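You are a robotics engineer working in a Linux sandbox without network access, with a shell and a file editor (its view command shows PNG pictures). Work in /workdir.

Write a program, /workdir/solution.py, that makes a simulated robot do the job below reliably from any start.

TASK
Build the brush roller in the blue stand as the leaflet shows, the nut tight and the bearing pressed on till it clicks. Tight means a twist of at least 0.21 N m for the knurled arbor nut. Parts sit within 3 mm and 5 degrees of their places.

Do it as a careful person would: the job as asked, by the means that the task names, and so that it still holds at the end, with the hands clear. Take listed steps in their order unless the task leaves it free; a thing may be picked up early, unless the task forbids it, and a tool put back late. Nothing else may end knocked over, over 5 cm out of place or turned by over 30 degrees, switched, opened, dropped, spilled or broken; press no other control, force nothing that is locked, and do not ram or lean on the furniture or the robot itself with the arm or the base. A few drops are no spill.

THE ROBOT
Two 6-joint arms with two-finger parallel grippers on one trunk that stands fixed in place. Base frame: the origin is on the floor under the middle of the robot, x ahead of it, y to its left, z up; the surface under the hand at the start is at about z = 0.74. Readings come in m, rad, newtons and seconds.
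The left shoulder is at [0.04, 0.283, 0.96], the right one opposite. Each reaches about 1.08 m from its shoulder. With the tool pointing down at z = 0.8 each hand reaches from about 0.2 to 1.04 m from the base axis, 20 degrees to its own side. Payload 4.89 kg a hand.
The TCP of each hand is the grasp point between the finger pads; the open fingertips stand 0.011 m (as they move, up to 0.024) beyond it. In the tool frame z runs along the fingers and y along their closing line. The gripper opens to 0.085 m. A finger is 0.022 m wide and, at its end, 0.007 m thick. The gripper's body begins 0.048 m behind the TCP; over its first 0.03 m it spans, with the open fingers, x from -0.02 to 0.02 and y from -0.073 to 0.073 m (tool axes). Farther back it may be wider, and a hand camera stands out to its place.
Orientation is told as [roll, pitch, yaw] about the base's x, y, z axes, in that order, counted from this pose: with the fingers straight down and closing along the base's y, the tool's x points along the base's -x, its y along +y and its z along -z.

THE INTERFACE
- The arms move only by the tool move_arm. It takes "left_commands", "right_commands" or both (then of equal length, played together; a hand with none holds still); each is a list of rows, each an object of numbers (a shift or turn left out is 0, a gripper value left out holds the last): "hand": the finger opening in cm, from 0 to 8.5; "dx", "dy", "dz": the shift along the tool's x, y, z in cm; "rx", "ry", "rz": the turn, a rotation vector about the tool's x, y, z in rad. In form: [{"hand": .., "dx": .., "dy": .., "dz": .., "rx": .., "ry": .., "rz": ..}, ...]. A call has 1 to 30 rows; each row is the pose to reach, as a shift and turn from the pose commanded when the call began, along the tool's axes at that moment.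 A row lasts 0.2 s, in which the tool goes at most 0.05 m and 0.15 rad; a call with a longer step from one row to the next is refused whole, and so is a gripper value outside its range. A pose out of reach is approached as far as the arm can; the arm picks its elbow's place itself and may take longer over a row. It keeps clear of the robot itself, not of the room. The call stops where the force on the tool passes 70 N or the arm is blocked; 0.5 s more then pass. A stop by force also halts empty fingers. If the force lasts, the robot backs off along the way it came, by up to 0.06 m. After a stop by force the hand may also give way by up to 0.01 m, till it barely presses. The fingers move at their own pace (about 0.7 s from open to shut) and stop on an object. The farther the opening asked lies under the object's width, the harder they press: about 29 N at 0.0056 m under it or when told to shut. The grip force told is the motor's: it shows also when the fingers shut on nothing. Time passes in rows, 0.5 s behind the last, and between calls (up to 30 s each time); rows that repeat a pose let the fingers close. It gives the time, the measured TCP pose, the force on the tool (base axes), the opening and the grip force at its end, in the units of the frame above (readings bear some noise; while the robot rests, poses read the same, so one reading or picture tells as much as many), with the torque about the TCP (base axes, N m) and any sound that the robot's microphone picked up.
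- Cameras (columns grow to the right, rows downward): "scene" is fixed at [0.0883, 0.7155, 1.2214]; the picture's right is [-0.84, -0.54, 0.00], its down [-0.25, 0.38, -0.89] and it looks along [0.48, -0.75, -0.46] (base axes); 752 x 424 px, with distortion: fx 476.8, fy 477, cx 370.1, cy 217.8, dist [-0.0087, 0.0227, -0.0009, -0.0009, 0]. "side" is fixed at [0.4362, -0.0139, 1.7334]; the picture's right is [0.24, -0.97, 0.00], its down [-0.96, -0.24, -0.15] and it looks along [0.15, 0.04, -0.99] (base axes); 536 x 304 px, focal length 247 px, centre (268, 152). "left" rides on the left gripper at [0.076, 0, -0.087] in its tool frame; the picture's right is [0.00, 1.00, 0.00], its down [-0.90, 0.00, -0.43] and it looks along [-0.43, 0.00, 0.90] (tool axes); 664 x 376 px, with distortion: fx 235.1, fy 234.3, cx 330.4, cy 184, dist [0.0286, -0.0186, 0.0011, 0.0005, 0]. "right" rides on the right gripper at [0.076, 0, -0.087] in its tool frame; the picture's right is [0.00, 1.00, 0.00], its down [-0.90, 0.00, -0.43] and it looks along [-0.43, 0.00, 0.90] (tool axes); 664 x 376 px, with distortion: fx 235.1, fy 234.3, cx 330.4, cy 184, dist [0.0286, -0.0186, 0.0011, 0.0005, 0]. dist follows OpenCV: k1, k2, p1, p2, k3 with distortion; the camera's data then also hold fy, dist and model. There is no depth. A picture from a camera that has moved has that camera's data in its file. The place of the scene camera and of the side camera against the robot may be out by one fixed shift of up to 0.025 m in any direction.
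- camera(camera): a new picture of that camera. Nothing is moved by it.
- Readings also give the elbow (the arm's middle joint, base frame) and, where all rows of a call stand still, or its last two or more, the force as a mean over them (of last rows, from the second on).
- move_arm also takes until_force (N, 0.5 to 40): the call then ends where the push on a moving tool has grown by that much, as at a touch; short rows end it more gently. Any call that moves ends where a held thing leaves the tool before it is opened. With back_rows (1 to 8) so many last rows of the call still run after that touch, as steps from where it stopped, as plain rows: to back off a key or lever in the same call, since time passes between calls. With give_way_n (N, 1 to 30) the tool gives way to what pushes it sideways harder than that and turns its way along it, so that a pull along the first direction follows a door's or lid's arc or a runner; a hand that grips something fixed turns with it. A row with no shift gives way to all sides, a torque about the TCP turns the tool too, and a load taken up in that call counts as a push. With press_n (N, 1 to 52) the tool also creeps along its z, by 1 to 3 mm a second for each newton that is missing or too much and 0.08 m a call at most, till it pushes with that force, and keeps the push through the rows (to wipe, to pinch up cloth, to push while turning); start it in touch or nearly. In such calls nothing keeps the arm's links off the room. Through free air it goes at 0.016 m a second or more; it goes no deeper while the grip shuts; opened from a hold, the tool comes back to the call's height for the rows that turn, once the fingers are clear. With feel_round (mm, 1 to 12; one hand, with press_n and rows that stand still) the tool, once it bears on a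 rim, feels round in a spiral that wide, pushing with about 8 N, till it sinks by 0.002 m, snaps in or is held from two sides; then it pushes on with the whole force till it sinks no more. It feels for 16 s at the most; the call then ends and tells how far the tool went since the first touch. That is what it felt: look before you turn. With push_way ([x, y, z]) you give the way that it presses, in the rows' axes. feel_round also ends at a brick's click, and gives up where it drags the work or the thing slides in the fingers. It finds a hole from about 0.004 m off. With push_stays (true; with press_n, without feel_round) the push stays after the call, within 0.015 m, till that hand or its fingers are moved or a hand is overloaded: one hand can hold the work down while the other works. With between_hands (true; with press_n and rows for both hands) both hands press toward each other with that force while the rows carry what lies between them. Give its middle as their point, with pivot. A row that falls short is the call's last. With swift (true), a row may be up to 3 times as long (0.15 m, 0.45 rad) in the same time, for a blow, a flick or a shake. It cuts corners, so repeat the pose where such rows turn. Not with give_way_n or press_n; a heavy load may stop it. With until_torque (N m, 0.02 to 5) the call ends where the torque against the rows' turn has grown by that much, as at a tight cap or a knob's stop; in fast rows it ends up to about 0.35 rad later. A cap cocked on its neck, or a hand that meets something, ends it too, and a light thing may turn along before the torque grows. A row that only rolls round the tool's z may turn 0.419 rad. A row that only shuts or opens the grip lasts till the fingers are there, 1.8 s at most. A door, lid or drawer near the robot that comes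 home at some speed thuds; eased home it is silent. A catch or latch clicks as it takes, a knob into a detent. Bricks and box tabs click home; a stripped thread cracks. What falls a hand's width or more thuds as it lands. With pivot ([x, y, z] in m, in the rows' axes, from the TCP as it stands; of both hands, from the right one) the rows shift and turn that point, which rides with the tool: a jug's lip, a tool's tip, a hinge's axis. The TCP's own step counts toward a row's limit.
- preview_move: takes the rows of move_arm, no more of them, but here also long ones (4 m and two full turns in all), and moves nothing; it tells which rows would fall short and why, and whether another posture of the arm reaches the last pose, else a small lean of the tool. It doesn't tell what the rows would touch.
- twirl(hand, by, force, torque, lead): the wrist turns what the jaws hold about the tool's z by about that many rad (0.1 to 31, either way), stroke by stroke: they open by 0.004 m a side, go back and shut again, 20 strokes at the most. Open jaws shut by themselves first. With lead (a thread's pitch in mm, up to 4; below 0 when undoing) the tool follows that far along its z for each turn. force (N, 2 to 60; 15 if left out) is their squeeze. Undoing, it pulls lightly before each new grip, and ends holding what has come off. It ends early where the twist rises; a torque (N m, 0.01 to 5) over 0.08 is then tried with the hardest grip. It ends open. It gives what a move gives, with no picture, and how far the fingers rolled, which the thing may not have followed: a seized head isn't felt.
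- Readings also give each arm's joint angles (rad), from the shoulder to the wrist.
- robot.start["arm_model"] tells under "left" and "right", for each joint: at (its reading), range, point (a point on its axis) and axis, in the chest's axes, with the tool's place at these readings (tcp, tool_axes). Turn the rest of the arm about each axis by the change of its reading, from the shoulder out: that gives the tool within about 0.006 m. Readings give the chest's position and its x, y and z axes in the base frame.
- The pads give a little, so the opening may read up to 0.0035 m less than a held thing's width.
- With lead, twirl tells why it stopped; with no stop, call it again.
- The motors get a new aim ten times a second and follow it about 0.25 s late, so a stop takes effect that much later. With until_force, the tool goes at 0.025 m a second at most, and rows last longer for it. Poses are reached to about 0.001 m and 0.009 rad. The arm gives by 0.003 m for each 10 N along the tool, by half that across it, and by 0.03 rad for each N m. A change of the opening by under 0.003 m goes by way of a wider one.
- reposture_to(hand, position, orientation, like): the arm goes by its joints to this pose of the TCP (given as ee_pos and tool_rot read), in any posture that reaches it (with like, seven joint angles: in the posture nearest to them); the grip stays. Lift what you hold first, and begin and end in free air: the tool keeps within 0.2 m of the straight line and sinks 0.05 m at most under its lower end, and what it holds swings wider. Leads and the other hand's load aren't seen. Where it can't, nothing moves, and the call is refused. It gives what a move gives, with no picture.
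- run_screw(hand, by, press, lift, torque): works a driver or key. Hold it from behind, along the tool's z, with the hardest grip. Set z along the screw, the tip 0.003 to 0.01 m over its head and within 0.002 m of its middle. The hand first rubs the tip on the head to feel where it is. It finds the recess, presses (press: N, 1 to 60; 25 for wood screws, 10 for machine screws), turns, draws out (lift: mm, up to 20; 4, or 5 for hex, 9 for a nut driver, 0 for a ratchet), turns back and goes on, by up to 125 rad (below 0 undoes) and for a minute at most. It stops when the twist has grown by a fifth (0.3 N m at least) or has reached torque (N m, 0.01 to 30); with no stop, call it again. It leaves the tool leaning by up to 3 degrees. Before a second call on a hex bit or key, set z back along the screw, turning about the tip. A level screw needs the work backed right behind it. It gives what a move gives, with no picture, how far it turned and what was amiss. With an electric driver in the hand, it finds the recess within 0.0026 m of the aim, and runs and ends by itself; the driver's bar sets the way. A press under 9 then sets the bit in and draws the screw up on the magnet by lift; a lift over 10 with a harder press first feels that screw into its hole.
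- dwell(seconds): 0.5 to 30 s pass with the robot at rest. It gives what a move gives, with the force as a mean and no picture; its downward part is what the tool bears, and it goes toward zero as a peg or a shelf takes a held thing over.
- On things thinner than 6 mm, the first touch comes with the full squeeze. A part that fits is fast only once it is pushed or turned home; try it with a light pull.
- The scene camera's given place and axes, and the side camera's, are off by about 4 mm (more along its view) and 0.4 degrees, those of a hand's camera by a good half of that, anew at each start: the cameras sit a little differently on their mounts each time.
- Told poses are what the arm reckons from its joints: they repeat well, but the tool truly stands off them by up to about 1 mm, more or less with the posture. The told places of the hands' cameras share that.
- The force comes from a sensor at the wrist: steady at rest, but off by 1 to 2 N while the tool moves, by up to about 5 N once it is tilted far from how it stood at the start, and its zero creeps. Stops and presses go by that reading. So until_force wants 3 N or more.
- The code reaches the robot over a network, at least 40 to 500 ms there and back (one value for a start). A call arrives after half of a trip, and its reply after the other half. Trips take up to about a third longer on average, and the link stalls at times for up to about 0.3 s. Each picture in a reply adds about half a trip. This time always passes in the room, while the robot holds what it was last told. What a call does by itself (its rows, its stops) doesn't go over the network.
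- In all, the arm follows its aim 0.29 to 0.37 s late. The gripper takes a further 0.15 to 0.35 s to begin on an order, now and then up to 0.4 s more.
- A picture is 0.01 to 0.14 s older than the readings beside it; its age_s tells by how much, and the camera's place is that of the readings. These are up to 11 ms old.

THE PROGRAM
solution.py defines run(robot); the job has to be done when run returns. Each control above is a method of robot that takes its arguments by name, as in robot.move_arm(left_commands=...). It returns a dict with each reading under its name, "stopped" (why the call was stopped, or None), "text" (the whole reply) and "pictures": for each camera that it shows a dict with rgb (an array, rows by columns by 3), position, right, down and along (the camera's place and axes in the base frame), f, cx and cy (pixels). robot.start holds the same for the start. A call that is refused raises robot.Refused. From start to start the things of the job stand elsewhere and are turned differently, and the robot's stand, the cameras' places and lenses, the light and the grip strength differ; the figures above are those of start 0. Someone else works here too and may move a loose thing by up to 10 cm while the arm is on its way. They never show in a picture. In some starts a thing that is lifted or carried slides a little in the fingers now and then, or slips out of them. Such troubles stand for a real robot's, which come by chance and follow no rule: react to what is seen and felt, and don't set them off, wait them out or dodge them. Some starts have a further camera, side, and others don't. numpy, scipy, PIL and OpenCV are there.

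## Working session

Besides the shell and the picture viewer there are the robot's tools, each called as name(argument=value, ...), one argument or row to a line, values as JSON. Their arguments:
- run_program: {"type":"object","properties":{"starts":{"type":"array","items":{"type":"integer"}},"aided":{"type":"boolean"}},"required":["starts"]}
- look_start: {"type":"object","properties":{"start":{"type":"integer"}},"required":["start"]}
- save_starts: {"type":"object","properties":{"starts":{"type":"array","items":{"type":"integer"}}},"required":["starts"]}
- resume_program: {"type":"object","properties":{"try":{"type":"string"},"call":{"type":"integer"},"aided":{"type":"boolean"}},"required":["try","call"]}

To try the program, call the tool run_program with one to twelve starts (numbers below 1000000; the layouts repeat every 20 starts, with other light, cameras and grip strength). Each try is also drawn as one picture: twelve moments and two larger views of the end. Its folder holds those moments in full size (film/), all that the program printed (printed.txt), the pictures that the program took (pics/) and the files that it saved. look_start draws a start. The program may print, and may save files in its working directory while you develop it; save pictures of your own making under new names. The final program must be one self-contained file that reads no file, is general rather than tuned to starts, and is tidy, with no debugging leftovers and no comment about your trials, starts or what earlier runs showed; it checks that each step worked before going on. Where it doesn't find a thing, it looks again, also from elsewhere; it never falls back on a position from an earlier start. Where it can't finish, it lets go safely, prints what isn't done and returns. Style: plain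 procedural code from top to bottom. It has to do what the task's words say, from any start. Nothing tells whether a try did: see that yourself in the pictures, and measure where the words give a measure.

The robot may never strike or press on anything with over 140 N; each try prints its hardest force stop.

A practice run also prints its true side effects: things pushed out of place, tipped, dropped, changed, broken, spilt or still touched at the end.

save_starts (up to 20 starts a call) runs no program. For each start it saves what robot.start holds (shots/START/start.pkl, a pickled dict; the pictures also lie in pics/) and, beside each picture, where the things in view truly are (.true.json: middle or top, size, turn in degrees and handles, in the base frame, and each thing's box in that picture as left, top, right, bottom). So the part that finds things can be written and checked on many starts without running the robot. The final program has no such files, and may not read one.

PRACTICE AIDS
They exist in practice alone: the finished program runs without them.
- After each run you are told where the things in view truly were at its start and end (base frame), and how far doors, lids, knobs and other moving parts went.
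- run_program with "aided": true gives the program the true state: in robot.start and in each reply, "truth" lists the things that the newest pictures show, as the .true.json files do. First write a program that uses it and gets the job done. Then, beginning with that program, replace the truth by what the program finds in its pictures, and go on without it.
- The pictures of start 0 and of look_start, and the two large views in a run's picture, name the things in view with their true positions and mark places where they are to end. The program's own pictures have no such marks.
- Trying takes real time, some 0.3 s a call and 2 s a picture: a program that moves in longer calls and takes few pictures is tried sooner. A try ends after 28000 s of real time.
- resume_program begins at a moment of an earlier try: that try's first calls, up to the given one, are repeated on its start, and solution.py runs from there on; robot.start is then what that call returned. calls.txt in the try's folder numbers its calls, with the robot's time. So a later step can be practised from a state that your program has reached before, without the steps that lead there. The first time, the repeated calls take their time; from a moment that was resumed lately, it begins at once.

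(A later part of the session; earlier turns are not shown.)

```bash
cd /workdir && sed -n 800,1160p dev/main.py
```

```text
            return found
    raise RuntimeError('the arbor got away and was not found')


def pick_up_lying(job, arm, middle, heading):
    """Grips the lying arbor across its shaft, so that it can be set down on its foot."""
    frame, along = turned(yaw=heading + np.pi) @ DOWN, turned(yaw=heading)[:, 0]
    foot, things = middle - ARBOR / 2 * along, obstacles(job, middle)
    spots = [at_height(foot + far * along, TABLE + 0.002 + finger_reach(SHAFT)) for far in (0.11, 0.1, 0.12, 0.09, 0.08)]
    spot = max(spots, key=lambda spot: min(clearance(things, spot, frame, 0.034), 0.004))
    travel(arm, spot, opening=0.034)
    turn_to(arm, heading + np.pi)
    move(arm, spot + 0.06 * UP, frame, step=0.03)
    if move(arm, spot, step=0.004, until_force=6):
        # A finger has landed on something beside the arbor: roll it clear of that first.
        spot = max(spot + frame[:, 1] * [[0.025], [-0.025]], key=lambda spot: clearance(things, spot, frame, 0.034))
        move(arm, at_height(spot, arm['place'][2] + 0.001), step=0.004, until_force=6)
        move(arm, spot, step=0.004, until_force=6)
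    set_fingers(arm, 0.0)
    if holds(arm, SHAFT):
        # Its collar keeps the foot a little higher than the top.
        held = in_hand(arm, foot + 0.005 * UP, LEVEL)[0] * [1, 0, 1], DOWN @ turned(pitch=-np.pi / 2 - 0.055)
        arm['load'] = dict(held=held, home=bare_spot(job, arm), width=SHAFT)
        move(arm, arm['place'] + 0.06 * UP, step=0.012)
    else:
        set_fingers(arm, 0.034)


def set_arbor(job):
    place, heading = job['holder'], None
    for _ in range(8):
        arm = arm_for(job, place)
        if heading is not None:
            pick_up_lying(job, arm, place, heading)
        elif grip_arbor(job, arm, place) and seat_arbor(job, arm):
            job['stack'] = FOOT + COLLAR
            return
        set_down(arm)
        place, heading = find_arbor(job, arm)
    raise RuntimeError('the arbor did not go into the stand')


# ---------------------------------------------------------------- the rings

def grip_part(job, arm, part):
    """Goes down on a part, looking again on the way, and lifts it. Returns whether it is in the hand."""
    kind, place = part['kind'], part['place']
    width = 2 * PARTS[kind]['radius']
    opening, grip_height = width + 0.014, TABLE + 0.002 + finger_reach(width)
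    yaw, gap = clear_yaw(job, arm, at_height(place, grip_height), opening)
    if gap < -0.004 or apart(within_reach(arm, at_height(place, grip_height)), place) > 0.012:
        return False
    turn_to(arm, yaw)
    frame = turned(yaw=yaw) @ DOWN
    for z, how in ((grip_height + 0.045, dict(step=0.035)), (grip_height, dict(step=0.005, until_force=7))):
        stopped = move(arm, at_height(place, z), frame, opening, **how)
        view, before = look(arm), place
        place, _, sharpness = fit([view], kind, place, LEVEL, (0.009, 0.009, 0))
        if stopped or apart(place, before) > 0.005 or unlikeness(view, kind, place, sharpness) > 12:
            return False
    if apart(place, arm['place']) > 0.001:
        move(arm, at_height(place, grip_height), frame)
    set_fingers(arm, 0.0)
    if not holds(arm, width):
        set_fingers(arm, opening)
        return False
    held_place, _ = in_hand(arm, place, LEVEL)
    arm['load'] = dict(held=(held_place * [1, 0, 1], DOWN), home=place, width=width)
    rise(arm)
    return True


def roomiest_grip(job, arm, kind, middle, axis):
    """The hand's pose, leaning if need be, with most room to close on the ring's level diameter, and that room."""
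    radius, height, stand = PARTS[kind]['radius'], PARTS[kind]['height'], job['stand'][0]
    things = obstacles(job, middle)
    things = things[things[:, 2] > middle[2] - abs(axis[2]) * height / 2 - np.hypot(*axis[:2]) * radius + 0.005]
    grips = []
    for yaw in yaw_of(arm['frame']) - wrist(arm) + np.linspace(-2.6, 2.6, 53):
        for frame in (turned(pitch=lean, yaw=yaw) @ DOWN for lean in np.linspace(-0.6, 0.6, 9)):
            over_roller = apart(middle - 0.2 * frame[:, 2], stand) < min(0.12, apart(middle, stand) - 0.001)
            for aside in () if over_roller or abs(frame[:, 1] @ axis) > 0.12 else (0.0, -0.005, 0.005):
                place = middle + frame @ [aside, 0, 0.006 - finger_reach(2 * radius)]
                gap = clearance(things, place, frame, 2 * radius + 0.012)
                worth = min(gap, 0.005) + 0.02 * abs(frame[:, 2] @ axis) + 0.002 * frame[0, 2] - 0.3 * abs(aside)
                grips.append((worth, place, frame, gap))
    return max(grips, key=lambda grip: grip[0])[1:]


def lay_flat(job, kind, middle, axis):
    """Picks up a ring that lies askew or in a corner, and lays it on bare table."""
    arm, width = arm_for(job, middle), 2 * PARTS[kind]['radius']
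    job['parts'] = [part for part in job['parts'] if apart(part['place'], middle) > 0.018]
    travel(arm, middle, opening=width + 0.012)
    place, frame, gap = roomiest_grip(job, arm, kind, middle, axis)
    if gap < -0.008:
        return
    above = place + frame[:, 2] / frame[2, 2] * (TRAVEL - place[2])
    turn_to(arm, yaw_of(frame))
    move(arm, above, frame)
    if move(arm, place, frame, step=0.005, until_force=5):
        move(arm, arm['place'] - 0.003 * frame[:, 2])
    if np.linalg.norm(arm['place'] - place) < 0.015:
        set_fingers(arm, 0.0)
    held = in_hand(arm, middle, LEVEL)[0] * [1, 0, 1], DOWN
    if not holds(arm, width) or move(arm, above, frame, step=0.005, until_force=12):
        move(arm, above, frame, width + 0.012, step=0.01)
        return
    home = bare_spot(job, arm) + PARTS[kind]['height'] * UP
    job['parts'].append(dict(kind=kind, place=home, miss=0.0))
    arm['load'] = dict(held=held, home=home, width=width)
    set_down(arm)


def odd_spots(job, kind, views):
    """Places where something about as large as this part lies that is not accounted for."""
    odd = share_of_views(views, 0.012, lambda tint: ~is_backdrop(tint)) * beside_known(job, 0.003)
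    radius = PARTS[kind]['radius']
    score = ring_mean(odd, 0, radius) - 0.7 * ring_mean(odd, radius + 0.006, radius + 0.02)
    score *= ring_mean(under_large_things(job), 0, radius + 0.01) < 0.05
    return [at_height(MAP[cell], TABLE + 0.012) for cell in peaks(score, 0.15, 5)]


def rescue(job, kind, spots):
    """Looks closely at these spots for a ring of this kind, however it lies, and lays the first one flat."""
    for spot in spots:
        views = survey(job, round_about(spot + [0.03, 0, 0], TRAVEL, 0.07))
        views = [view for view in views if in_sight(view, spot) and not behind_roller(job, view, spot)]
        found = views and find_askew(views, kind, spot)
        if found:
            lay_flat(job, kind, *found)
            return


def fetch(job, kind):
    """Finds a loose part of this kind and returns the arm that has lifted it."""
    views, searches, failures = [], 0, 0
    while searches < 8 and failures < 9:
        known = [part for part in job['parts'] if part['kind'] == kind]
        if not known:
            if searches % 4 < len(LOOKOUTS):
                for view in survey(job, LOOKOUTS[searches % 4]):
                    take_in(job, view)
                    views.append(view)
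            else:
                rescue(job, kind, odd_spots(job, kind, views))
                views = []
            searches += 1
            continue
        part = min(known, key=lambda part: part['miss'] + 10 * apart(part['place'], job['stand'][0]))
        arm = arm_for(job, part['place'])
        travel(arm, part['place'] + [0.015, 0, 0], opening=0.085)
        job['parts'] = [other for other in job['parts'] if other is not part]
        here = [new for new in take_in(job, look(arm)) if new['kind'] == kind and apart(new['place'], part['place']) < 0.02]
        failures += 1
        if here:
            job['parts'] = [other for other in job['parts'] if other is not here[0]]
            move(arm, within_reach(arm, at_height(here[0]['place'], TRAVEL)), hold=0)
            if grip_part(job, arm, here[0]):
                return arm
            job['parts'].append(here[0])
            if failures % 3 == 0:
                rescue(job, kind, [here[0]['place']])
    raise RuntimeError(f'the {kind} could not be picked up')


def arbor_top(arm, view):
    """Where the top of the arbor is in the stand, as this view has it."""
    return fit([view], 'tip', at_height(arm['stand'], FOOT), LEVEL, (0.003, 0.003, 0), step=0.0005)[0] + ARBOR * UP


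def line_up(arm, kind):
    """Measures the held ring and the arbor's top in one picture and brings the ring just over it. Returns the top."""
    if holds(arm, arm['load']['width']):
        travel(arm, arm['stand'] + [0.045, 0, 0], TRAVEL + 0.005)
    if not holds(arm, arm['load']['width']):
        return None
    view = look(arm)
    top = arbor_top(arm, view)
    place, frame = from_hand(arm, arm['load']['held'])
    steady, _, sharpness = fit([view], kind, place, frame, (0.001, 0.001, 0), step=0.0005)
    loose, tilted, best = fit([view], kind, place, frame, (0.008, 0.001, 0.008), (0, 0.36, 0))
    slid = best > 1.1 * sharpness or np.linalg.norm(steady - place) > 0.0014
    arm['load']['held'] = in_hand(arm, *((loose, tilted @ turned(pitch=0.035)) if slid else (steady, frame)))
    bring(arm, arm['load']['held'], top + (PARTS[kind]['height'] + 0.005) * UP, step=0.02)
    return top


def lower_onto(arm, kind, top, seat):
    """Lowers the ring down the arbor to its seat, or as far as it goes. Returns whether it is round the arbor."""
    held, height = arm['load']['held'], PARTS[kind]['height']
    goal = max(seat - 0.001, top[2] - PALM - held[0][2] - height)
    for force in (4, 9):
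        bring(arm, held, at_height(top, goal + height), step=0.002, until_force=force)
        if not holds(arm, arm['load']['width']):
            return False
        if from_hand(arm, held)[0][2] - height > top[2] - 0.005:
            move(arm, arm['place'], hold=3, press_n=8, feel_round=4)
            top = at_height(from_hand(arm, held)[0], top[2])
        elif from_hand(arm, held)[0][2] - height < goal + 0.004:
            break
    return from_hand(arm, held)[0][2] - height < top[2] - 0.009


def thread_on(arm, kind, seat):
    """Lets the held ring go on the arbor and says so. One that won't go on is put back, one that got away is left."""
    for _ in range(3):
        top = line_up(arm, kind)
        if top is None:
            break
        if lower_onto(arm, kind, top, seat):
            set_fingers(arm, arm['load']['width'] + 0.012)
            arm['load'] = None
            return True
    set_down(arm)
    return False


def shows_on_arbor(arm, kind, seat):
    """Backs off and looks whether a ring of this kind lies on the arbor at this height."""
    travel(arm, arm['stand'] - [0.03, 0, 0], opening=0.085)
    view, expected = look(arm), at_height(arm['stand'], seat + PARTS[kind]['height'])
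    arm['top'] = arbor_top(arm, view)
    seated, lodged = (fit([view], kind, expected + lift * UP, LEVEL, (0, 0, 0.004))[2] for lift in (0.0, 0.011))
    face = tints_round(view, expected, 0.0115, np.pi, 4.0)
    brightness, redness, _ = face.mean(0)
    unlike_bare_steel = {'flange': brightness < -0.55, 'bearing': redness > 0.1}.get(kind, True)
    return colour_miss(face, kind, 'face').mean() < 10 and unlike_bare_steel and lodged < max(1.2 * seated, 3.5)


def press_down(arm, shaft, lowest, force):
    """Straddles the arbor with the fingertips and pushes what sits on it down, at most to this height."""
    opening = shaft + 0.004
    travel(arm, arm['top'], opening=opening)
    goal = max(lowest + finger_reach(opening), arm['top'][2] - PALM)
    move(arm, at_height(arm['top'], goal), step=0.003, until_force=force)


def put_on(job, kind, seat):
    """Gets a ring of this kind onto the arbor and down to this height. Returns the arm that did it."""
    for _ in range(8):
        arm = fetch(job, kind)
        went_on = thread_on(arm, kind, seat)
        near = apart(arm['place'], arm['stand']) < 0.08
        if not went_on:
            take_in(job, look(arm))
        if near and shows_on_arbor(arm, kind, seat):
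            return arm
        if went_on:
            press_down(arm, SHAFT, seat + PARTS[kind]['height'], 8)
            if shows_on_arbor(arm, kind, seat):
                return arm
            raise RuntimeError(f'the {kind} does not sit in its place')
    raise RuntimeError(f'the {kind} did not go on')


# ---------------------------------------------------------------- the nut and the bearing

def regrip_nut(arm, z, wrist_goal):
    """Lets go of the nut, turns the wrist back, centres the hand on the arbor and grips. Returns the idle torque."""
    set_fingers(arm, 0.045)
    roll(arm, wrist(arm) - wrist_goal)
    move(arm, at_height(arm['top'], z), turned(yaw=yaw_of(arm['frame'])) @ DOWN, step=0.015, hold=0)
    idle = reading(arm, 'ft_torque')[2]
    set_fingers(arm, 0.0)
    if not holds(arm, 2 * PARTS['nut']['radius']):
        raise RuntimeError('the nut is not where it should be on the arbor')
    return idle


def bears_twist(arm):
    """Whether the nut stands a twist well over the one asked for."""
    set_fingers(arm, 0.045)
    roll(arm, wrist(arm) - 1.0)
    arm['reply'] = arm['robot'].twirl(hand=arm['name'], by=1.5, torque=1.2 * TIGHT, force=60)
    arm['place'], arm['frame'] = measured_pose(arm)
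    return 'rose to the torque' in arm['reply']['text']


def screw_nut(arm, seat):
    """Runs the nut down stroke by stroke, then tightens it in small steps. Returns whether it is tight."""
    above_seat = 0.0025 + finger_reach(2 * PARTS['nut']['radius'])
    z, lowest = FOOT + THREAD + above_seat, seat + above_seat
    travel(arm, arm['top'], opening=0.045)
    idle = []
    for _ in range(14):
        idle.append(regrip_nut(arm, z, 2.4))
        sink = min(LEAD * 4.8 / (2 * np.pi), z - lowest)
        z -= sink
        if roll(arm, 4.8, sink, until_torque=0.1) and z < lowest + LEAD:
            break
    for stroke in range(7):
        idle.append(regrip_nut(arm, lowest, 1.0))
        for _ in range(12):
            roll(arm, 0.09, hold=2)
            firm = reading(arm, 'ft_torque')[2] - np.mean(idle) > 1.7 * TIGHT
            if firm:
                break
        if (firm or stroke >= 3) and bears_twist(arm):
            return True
    return False


def put_on_nut(job):
    arm = put_on(job, 'nut', FOOT + THREAD)
    tight = screw_nut(arm, job['stack'])
    set_fingers(arm, 0.05)
    if not tight or not shows_on_arbor(arm, 'nut', job['stack']):
        raise RuntimeError('the nut did not get tight')


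def put_on_bearing(job):
    seat = FOOT + SHOULDER
    for arm in job['arms']:
        arm['clicked'] = False
    arm = put_on(job, 'bearing', seat)
    for force in (15, 25, 40):
        if not arm['clicked']:
            press_down(arm, STUB, seat + PARTS['bearing']['height'] - 0.015, force)
    if not arm['clicked'] or not shows_on_arbor(arm, 'bearing', seat):
        raise RuntimeError('the bearing did not click on')


def build(job, step):
    if step == 'arbor':
        get_bearings(job)
        set_arbor(job)
    elif step == 'bearing':
        put_on_bearing(job)
    else:
        if step == 'nut':
            put_on_nut(job)
        else:
            put_on(job, step, job['stack'])
        job['stack'] += PARTS[step]['height']


def run(robot):
    arms = [dict(robot=robot, name=name, side=side, reply=robot.start, mount=np.zeros(6), load=None, parked=False, clicked=False)
            for name, side in (('left', 1), ('right', -1))]
    for arm in arms:
        arm['place'], arm['frame'] = measured_pose(arm)
    job = dict(arms=arms, parts=[], stack=None)
    to_do = ['arbor', *ORDER]
    try:
        while to_do:
            build(job, to_do[0])
            to_do.pop(0)
        print('The brush roller is built.')
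    except (RuntimeError, robot.Refused) as trouble:
        print(f'Stopped: {trouble}. Not done: {", ".join(to_do)}.')
    for arm in arms:
        try:
            if arm['load']:
                set_down(arm)
            park(arm)
        except (RuntimeError, robot.Refused) as trouble:
            print(f'The {arm["name"]} hand could not be parked: {trouble}.')
```

```bash
cd /workdir && for f in debug.py more.py mk.sh runlog.py summ.py exp_rings.py exp_drop2.py t_seat.py t_hand.py show.py; do echo "=== $f"; cat dev/$f; done
```

```text
=== debug.py


# ================= DEBUG WRAPPER =================
import functools as _ft, time as _time, pickle as _pk
np.set_printoptions(precision=1, suppress=True, linewidth=220)
_log = open('log.txt', 'w', buffering=1)
_D = dict(depth=0, t=0, pic=0, truth=None, quiet=0)
def _p(*a): print('%6.1f' % _D['t'], '  ' * _D['depth'], *a, file=_log)
def _f(x):
    if isinstance(x, np.ndarray):
        if x.shape == (3, 3): return 'R' + str(np.degrees(Rotation.from_matrix(x).as_euler('xyz')))
        return str(x * 1000) if x.size < 10 else '<arr>'
    if isinstance(x, dict): return x.get('name') or (x['kind'] + _f(x['place']) + '%.1f' % x['miss'] if 'kind' in x else '.')
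    if isinstance(x, (list, tuple)): return '(' + ' '.join(_f(y) for y in x) + ')'
    if isinstance(x, (float, np.floating)): return '%.4g' % x
    return str(x)
def _wrap(name, enter=True, quiet=False):
    if name not in globals(): return
    fn = globals()[name]
    @_ft.wraps(fn)
    def w(*a, **k):
        if _D['quiet']: return fn(*a, **k)
        if enter: _p(name, _f([x for x in a if not isinstance(x, dict) or 'name' in x or 'kind' in x]))
        _D['depth'] += 1; _D['quiet'] += quiet
        try: r = fn(*a, **k)
        finally: _D['depth'] -= 1; _D['quiet'] -= quiet
        if not enter: _p(name, _f([x for x in a if not isinstance(x, dict)][:2]), '->', _f(r))
        elif r is not None: _p(name, '->', _f(r))
        return r
    globals()[name] = w
for _n in 'get_bearings calibrate confirm_arbor set_arbor grip_arbor sink_arbor fetch grip_part put_back line_up lower_onto thread_on shows_on_arbor press_down put_on put_on_nut put_on_bearing screw_nut survey'.split() + MORE: _wrap(_n)
for _n in 'fit fit_mount find_stand find_holders take_in clear_yaw unlikeness'.split() + MOREQ: _wrap(_n, False, True)
class _Spy:
    def __init__(s, robot): s.r = robot; s.start = robot.start; s.Refused = robot.Refused; s.n = 0
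    def __getattr__(s, name):
        def call(**k):
            s.n += 1
            r = getattr(s.r, name)(**k)
            if name == 'camera':
                _p('#%d PIC' % s.n, k['camera'])
                T = r.get('truth')
                if T:
                    old = _D['truth'] or []
                    for t in T:
                        key = (t['name'], tuple(t['centre']), t['tilt'], t['yaw'] // 8)
                        if key not in old and t['name'] != 'leaflet': _p('     TRUTH', t['name'], t['centre'], 'yaw', t['yaw'], 'tilt', t['tilt'], t['foot_top_z']); old.append(key)
                    _D['truth'] = old
            elif 'time' in r:
                _D['t'] = r['time']
                h = 'left' if 'left_commands' in k else 'right' if 'right_commands' in k else k.get('hand', _D.get('h', 'left')); _D['h'] = h
                extra = [l for l in r['text'].split('\n') if l.strip() and not l.startswith(('left', 'right', 'chest', 'time', 'truth'))]
                _p('#%d' % s.n, name[:5], h[0], np.array(r[h + '_ee_pos']) * 1000, np.degrees(r[h + '_tool_rot']), 'F', np.array(r[h + '_contact_force']), 'Tz', r[h + '_ft_torque'][2], 'w %.1f' % (r[h + '_gripper_width'] * 1000), r[h + '_gripper_force'], {a: b for a, b in k.items() if 'commands' not in a} or '', ' | '.join(e[:330] for e in extra))
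            return r
        return call
_run = run
def run(robot):
    _run(_Spy(robot))
    print('sim time', _D['t'])
=== more.py
MORE = 'seat_arbor find_arbor pick_up_lying set_down rescue lay_flat bears_twist'.split(); MOREQ = 'find_lying_arbor find_standing_arbor find_askew roomiest_grip odd_spots bare_spot'.split()
=== mk.sh
#!/bin/bash
cd /workdir
if [ "$1" = clean ]; then cp dev/main.py solution.py; else (cat dev/main.py; echo "MORE=open"; ) >/dev/null; (cat dev/main.py; echo; cat dev/more.py; cat dev/debug.py) > solution.py; fi
python3 -m py_compile solution.py && rm -rf __pycache__ && wc -l solution.py
=== runlog.py
import re,glob,json,numpy as np,cv2,sys
sys.path.insert(0,'/workdir/dev')
import main as M
def nums(s): return np.array([float(x) for x in re.findall(r'-?\d+\.?\d*(?:e-?\d+)?',s)])
def pics(run):
    """yield dict(n, cam, file, mount, stand, ctx (stack of (name,args)), after (log lines until next call))"""
    L=open(f'/workdir/runs/{run}/log.txt').read().split('\n')
    files=sorted((f for f in glob.glob(f'/workdir/runs/{run}/pics/*.png') if not f.split('/')[-1].startswith('000')),key=lambda f:int(f.split('/')[-1].split('_')[0]))
    mount={'left':np.zeros(6),'right':np.zeros(6)}; stand={}; ctx=[]; i=0; cam=None
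    for j,l in enumerate(L):
        if len(l)<8 or not re.match(r'\s*\d+\.\d ',l): continue
        body=l[7:]; depth=(len(body)-len(body.lstrip())-1)//2; body=body.strip()
        m=re.match(r'#(\d+) PIC (\w+)',body)
        if m:
            cam=m[2]; after=[]
            for k in L[j+1:]:
                if '#' in k[:24]: break
                after.append(k[7:].strip())
            if i<len(files): yield dict(run=run,n=int(m[1]),cam=cam,file=files[i],mount=mount.get(cam),stand=stand.get(cam),ctx=[c for d,c in ctx if d<depth],after=after)
            i+=1
        elif body.startswith('fit_mount'):
            r=body.split('->')[1]; v=re.findall(r'\[([^\]]*)\]',r); mount[cam]=nums(v[0])/1000; stand[cam]=nums(v[1])/1000
        elif re.match(r'\w+ \(',body) and '->' not in body:
            ctx=[(d,c) for d,c in ctx if d<depth]+[(depth,body)]
def load(p):
    d=json.load(open(p['file'][:-4]+'.json')); d['rgb']=cv2.imread(p['file'])[:,:,::-1].copy(); return d
def view(p): return M.make_view(load(p),p['mount'])
=== summ.py
import sys,re,glob
for run in sorted(sum((glob.glob(f'/workdir/runs/{a}*') for a in sys.argv[1:]),[])):
    try: L=open(run+'/log.txt').read().split('\n')
    except Exception: continue
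    n=lambda s:sum(s in l for l in L)
    print('==',run.split('/')[-1],'fetch',n(' fetch ('),'grip_part',n('grip_part ('),'F',n('grip_part -> False'),'survey',n('survey ('),'line_up',n('line_up ('),'put_back',n('put_back ('),'press',n('press_down ('),'grip_arbor',n('grip_arbor ('),'sink',n('sink_arbor ('),'feel',n("'feel_round'"),'nut',[l.split()[-1] for l in L if 'screw_nut ->' in l], 'conf',[l.split()[-1][:-1] for i,l in enumerate(L) if 'fit (arbor' in l and 'confirm_arbor ->' in L[i+1]])
    for l in L:
        if re.search(r'left the|slid|slip|thud|no longer|lost',l): print('    ',l[:60],'...',l[l.find(' w '):][:300])
=== exp_rings.py
def run(robot):
    arms = [dict(robot=robot, name=name, side=side, reply=robot.start, mount=np.zeros(6), load=None, parked=False, clicked=False)
            for name, side in (('left', 1), ('right', -1))]
    for arm in arms:
        arm['place'], arm['frame'] = measured_pose(arm)
    job = dict(arms=arms, parts=[], stack=None)
    rng = np.random.default_rng(int(robot.start['pictures']['left']['rgb'].astype(int).sum()))
    n = int(rng.integers(0, 5))
    for step in ['arbor', *ORDER[:n]]:
        build(job, step)
    dropped = []
    for kind in rng.permutation(ORDER[n:]):
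        kind = str(kind)
        job['parts'] = [p for p in job['parts'] if apart(p['place'], job['stand'][0]) > 0.09 and apart(p['place'], job['holder']) > 0.065]
        if not any(p['kind'] == kind for p in job['parts']): continue
        try: arm = fetch(job, kind)
        except RuntimeError: continue
        if not holds(arm, arm['load']['width']):
            put_back(arm); continue
        turn_to(arm, 0.0)
        u = rng.random(); hover = at_height(arm['stand'] + [0.045, 0, 0], TRAVEL + 0.005)
        if u < 0.2:
            move(arm, hover, DOWN); aim = at_height(arm['stand'] + [rng.uniform(0.008, 0.045), 0, 0], TRAVEL - 0.005); goal = aim; speed = 0.02; mode = 'slow'
        elif u < 0.45:
            aim = at_height(job['holder'] + [*rng.uniform(-0.035, 0.035, 2), 0], TRAVEL); d = aim - arm['place']; goal = aim + 0.08 * d / np.linalg.norm(d); aim = aim - 0.03 * d / np.linalg.norm(d); speed = 0.04; mode = 'holder'
        else:
            d = hover - arm['place']; goal = hover; aim = hover - rng.uniform(0, 0.1) * d / np.linalg.norm(d); speed = 0.04; mode = 'carry'
        d = goal - arm['place']; cnt = int(np.linalg.norm(d) / speed) + 1; k = int(round(np.linalg.norm(aim - arm['place']) / np.linalg.norm(d) * cnt)) - (mode != 'slow')
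        loc = arm['frame'].T @ d * 100; w = arm['load']['width'] * 100 + 1.0
        rows = [dict(dx=loc[0] * min(i / cnt, 1), dy=loc[1] * min(i / cnt, 1), dz=loc[2] * min(i / cnt, 1), hand=0.0 if i <= k else w) for i in range(1, cnt + 4)]
        arm['reply'] = robot.move_arm(**{arm['name'] + '_commands': rows}); arm['place'], arm['frame'] = measured_pose(arm); arm['load'] = None
        _p('DROP', kind, mode, 'stack', job['stack'], 'stand', _f(arm['stand']), _f(job['stand'][1]), 'holder', _f(job['holder']))
        centre = job['holder'] if mode == 'holder' else arm['stand']
        for dx, dy in ((0.14, 0.07), (0.14, -0.07), (0.01, -0.07), (0.01, 0.07)):
            travel(arm, centre + [dx, dy, 0], opening=0.085); look(arm)
        _p('DROPEND')
    robot.camera(camera='scene')
    for arm in arms: park(arm)
    robot.camera(camera='scene')
=== exp_drop2.py


_seat = seat_arbor
_drops = []
def seat_arbor(job, arm):
    if _drops: return _seat(job, arm)
    _drops.append(1); robot = arm['robot']
    rng = np.random.default_rng(int(robot.start['pictures']['left']['rgb'].astype(int).sum()))
    goal = at_height(arm['stand'] + [0.06, 0, 0], arm['place'][2])
    share = rng.uniform(0.05, 1.0); speed = rng.choice([0.012, 0.025, 0.035])
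    if rng.random() < 0.25:
        move(arm, goal, step=0.025); goal = at_height(arm['stand'], goal[2]); share = rng.uniform(0.2, 0.8); speed = 0.01
    _p('DROP share', share, 'speed', speed)
    d = goal - arm['place']; n = int(np.linalg.norm(d) / speed) + 1; k = max(int(share * n) - 1, 0)
    loc = arm['frame'].T @ d * 100
    rows = [dict(dx=loc[0] * i / n, dy=loc[1] * i / n, dz=0.0, hand=0.0 if i <= k else 2.2) for i in range(1, min(n, k + 5) + 1)]
    arm['reply'] = robot.move_arm(**{arm['name'] + '_commands': rows}); arm['place'], arm['frame'] = measured_pose(arm)
    set_fingers(arm, 0.0)
    return False
ORDER = ('flange',)
=== t_seat.py
import sys; sys.path.insert(0,'/workdir/dev')
from runlog import *; from show import *
np.set_printoptions(precision=2,suppress=True,linewidth=200)
tops=M.FOOT+M.COLLAR+np.cumsum([M.PARTS[k]['height'] for k in M.ORDER]); tops[-1]=M.FOOT+M.SHOULDER+0.01
ims=[]
for run in sys.argv[1:]:
    k=-1
    for p in pics(run):
        c=p['ctx'][-1]
        if c.startswith(("ring_seat","shows_on")): k+=1
        elif c.startswith('set_arbor') and any('fit (arbor' in a for a in p['after']) and not any('fit (stand' in a for a in p['after']): pass
        else: continue
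        v=view(p); rgb=load(p)['rgb']
        pl=M.at_height(p['stand'],tops[max(k,0)])
        ims.append(overlay(M.project,v,rgb,pl+M.arc(0.0115,0,np.pi,4.0,4),half=(40,50),scale=3,text=f'{run[-7:]} {k}'))
        out=[]
        for kk in (k,k+1):
            if 0<=kk<9:
                kind=M.ORDER[kk]; pl=M.at_height(p['stand'],tops[kk])
                t=M.tints_round(v,pl,0.0115,np.pi,4.0)
                f=M.fit(v,kind,pl,M.LEVEL,(0,0,0.006))
                out.append(f"{kind:12s} {t.mean(0)} miss {M.colour_miss(t,kind,'face').mean():6.1f} dz {1000*(f[0][2]-pl[2]):5.1f} sh {f[2]:.1f}")
            else: out.append(' '*66)
        print(run,k,' | '.join(out))
sheet(ims,9)
=== t_hand.py
import sys; sys.path.insert(0,'/workdir/dev')
from runlog import *
np.set_printoptions(precision=1,suppress=True,linewidth=200)
NAME={'flange':'arbor flange','steel brush':'steel wheel','brass brush':'brass wheel','nylon brush':'nylon wheel','spacer':'spacer ring','nut':'knurled','bearing':'ball b'}
for run in sys.argv[1:]:
    for p in pics(run):
        if p['ctx'][-1].startswith('line_up'):
            f=[a for a in p['after'] if a.startswith('fit (') and 'tip' not in a]
            kind=re.match(r'fit \(([a-z ]+) \[',f[0])[1]
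            T=[a for a in p['after'] if a.startswith('TRUTH '+NAME[kind]) and nums(a)[2]>0.93]
            n0=nums(f[0]); n1=nums(f[1])
            t=nums(T[0]) if T else np.zeros(7)
            tt=np.array([t[0]*1000,t[1]*1000,t[2]*1000+M.PARTS[kind]['height']*500])
            print(run[-7:],f'{kind:12s} true-exp {tt-n0[:3]} tilt {t[4]:3.0f} | steady-true {n0[3:6]-tt} {n0[9]:.2f} | loose-true {n1[3:6]-tt} pitch {n1[7]:5.1f} {n1[9]:.2f}  ratio {n1[9]/n0[9]:.2f}')
=== show.py
import cv2,numpy as np
def overlay(project,view,rgb,pts,half=60,scale=5,centre=None,text=''):
    u=project(view,pts); c=np.round(u.reshape(-1,2).mean(0) if centre is None else centre).astype(int)
    hx,hy=(half,half) if np.isscalar(half) else half
    im=cv2.copyMakeBorder(rgb,300,300,300,300,0)[c[1]+300-hy:c[1]+300+hy,c[0]+300-hx:c[0]+300+hx]
    im=cv2.resize(im,None,fx=scale,fy=scale,interpolation=cv2.INTER_CUBIC)[:,:,::-1].copy()
    for l in (u-(c-[hx,hy])+.5)*scale-.5:
        for q in l[::2]: cv2.circle(im,tuple(np.round(q).astype(int)),0 if scale<4 else 1,(0,255,0),-1)
    cv2.putText(im,text,(3,12),0,.4,(0,255,255),1)
    return im
def sheet(ims,cols,out='/tmp/m.png'):
    ims=list(ims)
    while len(ims)%cols: ims.append(np.zeros_like(ims[0]))
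    cv2.imwrite(out,np.vstack([np.hstack(ims[i:i+cols]) for i in range(0,len(ims),cols)]))
```

```bash
cd /workdir && ls runs | sed 's/_start/ /' | awk '{a[$1]=a[$1]" "$2} END{for(k in a) print k, a[k]}' | sort; grep -n "seat_arbor" -B14 -A26 runs/021_start60/log.txt | cut -c1-260 | sed -n 1,140p
```

```text
002  1
003  6
004  6
005  6
006  6
007  6
008  6
009  6
010  6
012  13 22 32 39 7 9
013  6 7
014  6
015  40 41 42 43 44 45 48 50
016  60 61 62 63 64 65 66 67 68 69 70 71
017  72 73 74 75 76 77 78 79 86 87 89 91
018  75
019  80 81 82 83 84 85 88 90 92 94 96 98
020  60 61 62 63 64 65 66 67 68 69 70 71
021  60 61 62 63 64 65 66 67 68 69 70 71
73-  64.0        #40 move_ l [600.1  50.1 984.9] [0.  0.  0.2] F [ 0.1  0.2 -0.1] Tz -0.01 w 85.0 0.1  
74-  65.8        #41 move_ l [668.9 211.9 985.3] [-0.1  0.   0.2] F [-0.8  0.1 -0.3] Tz 0.01 w 85.0 0.0  
75-  65.8        #42 PIC left
76-  65.8        fit ((.) arbor) -> ([671.  210.7 748. ] R[0. 0. 0.] 3.185)
77-  65.8      confirm_arbor -> [671.  210.7 748. ]
78-  67.5      #43 move_ l [668.9 211.6 985.3] [0.  0.  0.2] F [-0.5 -0.1  0. ] Tz 0.0 w 45.2 0.1  
79-  68.7      #44 move_ l [671.1 210.7 965. ] [0.  0.  0.2] F [-0.1  0.2 -0.3] Tz 0.01 w 45.2 0.1  
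80-  72.6      #45 move_ l [671.  210.6 894.7] [0.  0.  0.2] F [-0.1  0.5  0.2] Tz 0.01 w 45.2 0.0 {'until_force': 6} 
81-  72.6      #46 PIC left
82-  72.6      fit ((.) arbor) -> ([669.3 210.8 749.2] R[0. 0. 0.] 4.44)
83-  74.0      #47 move_ l [668.9 210.6 895.9] [0.  0.  0.2] F [-0.2  0.1  0.2] Tz 0.0 w 45.2 0.1  
84-  75.8      #48 move_ l [668.8 210.6 895.9] [0.  0.  0.2] F [-0.1  0.1  0.1] Tz 0.0 w 15.6 43.2  
85-  77.9      #49 move_ l [669.1 210.6 966.4] [0.  0.  0.2] F [-0.3  0.5 -2.5] Tz -0.01 w 15.6 44.0  
86-  77.9    grip_arbor -> True
87:  77.9    seat_arbor (left)
88-  77.9      DROP share 0.573869674746098 speed 0.012
89-  81.1      #50 move_ l [661.6  73.8 966.7] [0.1 0.1 0.2] F [ 0.   0.  -0.6] Tz 0.01 w 21.8 0.1  
90-  82.8      #51 move_ l [661.5  73.8 966.6] [0.1 0.1 0.2] F [-0.3  0.3 -0.3] Tz 0.01 w 0.0 34.7  
91:  82.8    seat_arbor -> False
92-  82.8    set_down (left)
93-  84.6      #52 move_ l [661.5  73.8 966.6] [0.1 0.1 0.2] F [-0.1  0.5 -0.2] Tz 0.01 w 30.0 0.1  
94-  85.5      #53 move_ l [661.8  73.6 985.2] [0.1 0.  0.2] F [-0.6  0.2 -0.4] Tz 0.01 w 30.0 0.0  
95-  87.7      #54 move_ l [661.9  73.5 984.5] [0.1 0.1 0.2] F [-0.4  0.3 -1. ] Tz 0.01 w 84.6 0.0  
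96-  87.7    find_arbor (left)
97-  89.2      #55 move_ l [ 661.5   73.8 1079.8] [0.1 0.1 0.2] F [-0.1  0.6 -0.6] Tz -0.02 w 84.6 0.0  
98-  89.2      survey (((0.6516 -0.02629 1.08 0) (0.7516 -0.02629 1.08 0) (0.7516 0.1737 1.08 0) (0.6516 0.1737 1.08 0)))
99-  92.2        #56 move_ l [ 450.4  450.2 1057.2] [-0.2  0.   0.2] F [ 0.1  0.1 -0.4] Tz 0.01 w 84.6 0.0  
100-  95.4        #57 move_ r [ 651.9  -25.6 1079.8] [-0.1  0.2  0.2] F [-0.6 -0.5  0.7] Tz 0.0 w 85.0 0.0  
101-  95.4        #58 PIC right
102-  95.4             TRUTH arbor [0.667, 0.126, 0.831] yaw -79.0 tilt 0 [0.74, 0.922]
103-  97.1        #59 move_ r [ 752.   -26.6 1079.9] [-0.3 -0.2  0.1] F [-0.7  0.4  0.1] Tz -0.01 w 85.0 0.0  
104-  97.1        #60 PIC right
105- 100.7        #61 move_ r [ 448.9 -449.3 1059.8] [ 0.  -0.1 -0.3] F [0.3 1.3 0.4] Tz -0.01 w 85.0 0.0  
106- 103.6        #62 move_ l [ 751.5  173.6 1079.6] [0.  0.1 0.1] F [0.2 0.3 0.1] Tz 0.01 w 84.6 0.1  
107- 103.6        #63 PIC left
108- 105.4        #64 move_ l [ 651.2  173.9 1079.8] [-0.3 -0.3 -0.3] F [0.1 0.5 0.1] Tz 0.02 w 84.6 0.1  
109- 105.4        #65 PIC left
110- 105.4      survey -> (. . . .)
111- 105.4      find_standing_arbor ((. . . .) [ 661.6   73.7 1079.9]) -> ([666.4 127.8 738.7] None)
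112- 105.4      take_in () -> (spacer[550.3 214.  750.7]0.1 spacer[655.7 391.7 750.7]0.1 bearing[689.  -23.3 750. ]0.1 brass brush[735.7  59.3 761. ]0.2 flange[585.  321.7 750.7]0.2 flange[486.  408.3 750.7]0.9 nylon brush[ 614.3 -144.7  761. ]1.2 nut[ 566.  -
113- 105.4      take_in () -> (spacer[655.3 391.7 750.7]0.1 brass brush[735.   59.3 761. ]0.5 bearing[688.3 -23.7 750. ]0.8)
114- 105.4      take_in () -> (spacer[658.3 391.3 750.7]0.1 bearing[689.7 -24.  750. ]0.6 brass brush[737.   59.3 761. ]0.8 nylon brush[ 614.7 -144.   761. ]1.1)
115- 105.4      take_in () -> (spacer[552.  214.7 750.7]0.1 spacer[658.  391.7 750.7]0.1 nut[ 565.3 -217.3  754. ]0.4 flange[587.7 321.7 750.7]0.4 nylon brush[ 614.7 -144.3  761. ]0.7 brass brush[737.  59. 761.]1.3 bearing[689. -22. 750.]1.3)
116- 105.4      survey (((0.6564 0.06778 1.04 0) (0.7564 0.06778 1.04 0) (0.7564 0.1878 1.04 0) (0.6564 0.1878 1.04 0)))
117- 120.8        #66 move_ l [ 655.9   67.5 1040.2] [ 0.  -0.1 -0.3] F [ 0.   0.2 -0.5] Tz 0.01 w 84.6 0.2  
--
133- 126.0      confirm_arbor ([666.9 126.9 738. ])
134- 140.7        #74 move_ l [666.6 127.4 985.3] [0.  0.  0.2] F [0.  0.4 0. ] Tz 0.02 w 84.6 0.1  
135- 140.7        #75 PIC left
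136- 140.7        fit ((.) arbor) -> ([664.6 127.6 738. ] R[0. 0. 0.] 3.183)
137- 140.7      confirm_arbor -> [664.6 127.6 738. ]
138- 142.4      #76 move_ l [666.7 127.3 985.4] [-0.1 -0.1 -0.3] F [ 0.  -0.1 -0.3] Tz 0.01 w 44.9 0.0  
139- 143.6      #77 move_ l [664.8 127.8 954.6] [-0.1  0.  -0.3] F [-0.3  0.  -0.4] Tz 0.04 w 44.9 0.0  
140- 147.3      #78 move_ l [664.1 127.3 884.7] [-0.1  0.  -0.3] F [-0.1 -0.1  0. ] Tz 0.01 w 44.9 0.1 {'until_force': 6} 
141- 147.3      #79 PIC left
142- 147.3      fit ((.) arbor) -> ([665.8 126.9 744.1] R[0. 0. 0.] 4.084)
143- 148.7      #80 move_ l [665.4 126.9 891.6] [-0.1 -0.1 -0.3] F [-0.2  0.1  0. ] Tz -0.01 w 44.9 0.1  
144- 150.7      #81 move_ l [665.4 126.9 891.5] [-0.1 -0.1 -0.1] F [-0.3  0.1 -0.2] Tz -0.01 w 15.6 44.1  
145- 152.8      #82 move_ l [665.4 126.9 961.1] [-0.1  0.  -0.1] F [ 0.   0.3 -2.9] Tz -0.01 w 15.6 43.7  
146- 152.8    grip_arbor -> True
147: 152.8    seat_arbor (left)
148- 154.2      #83 move_ l [665.5 126.8 962.3] [-0.1  0.  -0.1] F [-0.3  0.  -2.8] Tz 0.0 w 15.6 43.8  
149- 156.8      #84 move_ l [661.3  50.9 962.2] [-0.1  0.  -0.1] F [-0.1  0.1 -2.7] Tz 0.01 w 15.6 44.1  
150- 156.8      #85 PIC left
151- 156.8           TRUTH arbor [0.662, 0.05, 0.902] yaw -79.0 tilt 0 [0.811, 0.993]
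152- 156.8      fit ((.) stand) -> ([600.4  50.9 740. ] R[ 0.   0.  -0.2] 4.061)
153- 156.8      fit ((.) arbor) -> ([658.4  51.2 810.3] R[0.  1.9 0. ] 4.283)
154- 156.8      sink_arbor (left ([  2.9   0.6 151.9] R[-179.9   -1.9  179.9]) [600.4  50.9 740. ])
155- 159.2        #86 move_ l [598.8  50.6 947.3] [ 0.2 -2.  -0.1] F [-0.3  0.6 -2.8] Tz 0.02 w 15.6 43.7  
156- 161.0        #87 move_ l [598.   49.9 941.1] [ 0.2 -2.  -0.1] F [-0.3 -0.3 -1.8] Tz 0.02 w 15.6 43.8 {'until_force': 4} stopped in row 6 (left hand): the force on the tool changed by as much as was asked; the commanded pose now lies on the row's line, as 
157- 162.5        #88 move_ l [598.5  50.8 941.4] [-0.2 -1.8 -0.1] F [-1.   0.4  3.5] Tz 0.01 w 15.6 43.5 {'press_n': 6} 
158- 164.1        #89 move_ l [598.6  50.8 941.4] [-0.1 -1.7 -3.7] F [-0.6  0.8  3.4] Tz 0.03 w 15.6 43.9 {'press_n': 6} 
159- 165.7        #90 move_ l [598.   51.2 941. ] [-0.1 -2.2 -7.3] F [-0.8  0.8  3.4] Tz 0.03 w 15.6 43.9 {'press_n': 6} 
160- 167.2        #91 move_ l [598.1  51.6 941. ] [ -0.2  -2.1 -11.4] F [-0.7  1.8  3.8] Tz 0.04 w 15.6 44.2 {'press_n': 6} 
161- 168.8        #92 move_ l [598.5  50.9 941.1] [ -0.1  -2.1 -15.2] F [0.  0.9 3.8] Tz 0.03 w 15.6 43.7 {'press_n': 6} 
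162- 170.3        #93 move_ l [598.5  50.9 941.1] [ -0.1  -1.8 -18.6] F [0.1 1.  3.1] Tz 0.02 w 15.6 44.3 {'press_n': 6} 
163- 171.9        #94 move_ l [597.7  51.2 941. ] [  0.1  -2.  -22.3] F [-0.3  0.7  3.8] Tz 0.01 w 15.6 43.9 {'press_n': 6} 
164- 173.4        #95 move_ l [597.9  51.8 941.3] [ -0.1  -1.9 -26.2] F [0.1 1.6 3.6] Tz 0.03 w 15.6 43.3 {'press_n': 6} 
165- 175.0        #96 move_ l [598.9  51.8 941.3] [ -0.3  -1.8 -29.9] F [-0.5  1.4  3.7] Tz 0.04 w 15.6 44.7 {'press_n': 6} 
166- 176.5        #97 move_ l [598.1  51.6 941.2] [  0.   -2.  -33.8] F [0.1 0.7 3.3] Tz 0.02 w 15.6 43.4 {'press_n': 6} 
167- 178.1        #98 move_ l [598.7  52.8 941.2] [ -0.3  -2.  -37.4] F [-0.2  1.3  3.8] Tz 0.02 w 15.6 43.3 {'press_n': 6} 
168- 179.6        #99 move_ l [598.3  52.2 941.1] [  0.  -2. -41.] F [0.2 1.6 3.6] Tz 0.02 w 15.6 43.5 {'press_n': 6} 
169- 181.2        #100 move_ l [599.3  51.9 941.1] [ -0.1  -2.1 -44.9] F [-0.1  1.1  3.5] Tz 0.03 w 15.6 43.7 {'press_n': 6} 
170- 182.7        #101 move_ l [598.8  52.  941.1] [  0.   -2.  -48.6] F [0.9 0.5 5.3] Tz 0.01 w 15.6 43.9 {'press_n': 6} 
171- 184.3        #102 move_ l [599.3  52.7 941.3] [ -0.3  -1.8 -52.2] F [0.3 1.  3.4] Tz 0.02 w 15.6 43.7 {'press_n': 6} 
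172- 185.8        #103 move_ l [598.7  53.  941.2] [ -0.1  -1.9 -55.9] F [0.3 0.8 3.2] Tz 0.04 w 15.6 43.8 {'press_n': 6} 
173- 187.4        #104 move_ l [599.2  53.  941.2] [  0.   -2.  -59.8] F [-0.6  1.5  5.3] Tz 0.03 w 15.6 43.0 {'press_n': 6} 
--
181- 199.8        #112 move_ l [600.3  53.5 939.2] [  0.   -2.1 -89.7] F [0.5 1.  2.4] Tz 0.01 w 15.6 44.3 {'press_n': 6} 
182- 201.4        #113 move_ l [600.4  53.4 938.9] [ -0.2  -2.  -92.8] F [ 1.  -0.1  5.2] Tz 0.0 w 15.6 43.8 {'press_n': 6} 
183- 202.9        #114 move_ l [600.1  53.  938.4] [  0.   -1.8 -97.2] F [0.7 0.3 5.4] Tz -0.02 w 15.6 43.8 {'press_n': 6} 
184- 204.5        #115 move_ l [600.3  53.2 933.2] [  -0.1   -2.3 -100.3] F [ 0.4 -0.2 -2.2] Tz 0.01 w 15.6 43.7 {'press_n': 6} 
185- 208.2        #116 move_ l [600.1  52.4 909.4] [  -0.1   -2.3 -100.3] F [0.4 0.1 5.9] Tz 0.03 w 15.6 43.7 {'press_n': 8} 
186- 208.2      sink_arbor -> True
187- 210.2      #117 move_ l [600.1  52.4 909.3] [  -0.1   -2.3 -100.3] F [ 0.1  0.2 -0.2] Tz 0.03 w 49.9 0.0  
188- 211.6      #118 move_ l [599.9  51.6 982.1] [  -0.4   -2.2 -100.8] F [ 0.   0.3 -0.5] Tz -0.01 w 49.9 0.1  
189- 213.3      #119 move_ l [599.8  51.8 982.2] [-2.   0.5 -0.3] F [ 0.1  0.  -0.2] Tz 0.01 w 49.9 0.0  
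190- 214.5      #120 move_ l [600.7  51.3 982.9] [ 0.1  0.2 -0.3] F [ 0.1  0.6 -0.4] Tz 0.0 w 49.9 0.0  
191- 214.5      #121 PIC left
192- 214.5           TRUTH arbor [0.6, 0.05, 0.849] yaw -179.0 tilt 0 [0.758, 0.94]
193- 214.5      fit ((.) arbor) -> ([601.6  50.9 758. ] R[0. 0. 0.] 3.425)
194- 214.5      fit ((.) arbor) -> ([598.4  50.9 790. ] R[0. 0. 0.] 2.786)
195: 214.5    seat_arbor -> True
196- 214.5  put_on (flange 0.798)
197- 214.5    fetch (flange)
198- 217.2      #122 move_ l [601.8 321.4 984.5] [0.  0.2 0. ] F [ 0.   0.1 -0.3] Tz 0.01 w 85.0 0.1  
199- 217.2      #123 PIC left
200- 217.2      take_in () -> (spacer[657.7 391.  750.7]0.1 flange[488.  407.  750.7]0.1 spacer[551.7 213.3 750.7]0.2 flange[587.  321.  750.7]0.6 bearing[688.3 -23.  750. ]1.7)
201- 219.4      #124 move_ l [587.2 320.7 983.9] [-0.1  0.1  0.2] F [ 0.2  0.3 -0.5] Tz 0.01 w 85.0 0.0  
202- 219.4      grip_part (left flange[587.  321.  750.7]0.6)
203- 219.4        clear_yaw ([587.  321.  764.5] 0.056) -> (-0.0338 0.05277)
204- 221.6        #125 move_ l [586.5 321.2 809.1] [ 0.2  0.1 -2.1] F [0.4 0.3 0. ] Tz 0.02 w 56.2 0.1  
205- 221.6        #126 PIC left
206- 221.6        fit ((.) flange) -> ([586.  321.3 750.7] R[0. 0. 0.] 3.662)
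207- 221.6        unlikeness (flange [586.  321.3 750.7]) -> 1.947
208- 224.6        #127 move_ l [586.3 321.3 764.3] [ 0.1  0.1 -2.1] F [ 0.3  0.1 -0.1] Tz 0.01 w 56.2 0.1 {'until_force': 7} 
209- 224.6        #128 PIC left
210- 224.6        fit ((.) flange) -> ([586.4 321.3 750.7] R[0. 0. 0.] 2.89)
211- 224.6        unlikeness (flange [586.4 321.3 750.7]) -> 5.868
212- 227.2        #129 move_ l [586.3 321.3 764.5] [ 0.1  0.1 -2.1] F [ 0.   0.4 -0.1] Tz 0.0 w 42.1 43.4  
213- 229.3        #130 move_ l [585.7 321.3 984.6] [ 0.1  0.1 -2.1] F [-0.1  0.4 -1.9] Tz 0.0 w 42.1 43.4  
214- 229.3      grip_part -> True
215- 229.3    fetch -> left
216- 229.3    thread_on (left flange 0.798)
217- 229.3      line_up (left flange)
218- 231.7        #131 move_ l [646.2  50.9 990.3] [-0.1  0.  -0.2] F [ 0.   0.7 -1.3] Tz -0.01 w 42.1 43.5  
219- 231.7        #132 PIC left
220- 231.7             TRUTH arbor flange [0.646, 0.051, 0.971] yaw 177.0 tilt 0 [0.966, 0.977]
221- 231.7        fit ((.) tip) -> ([599.9  50.6 758. ] R[0. 0. 0.] 3.486)
```

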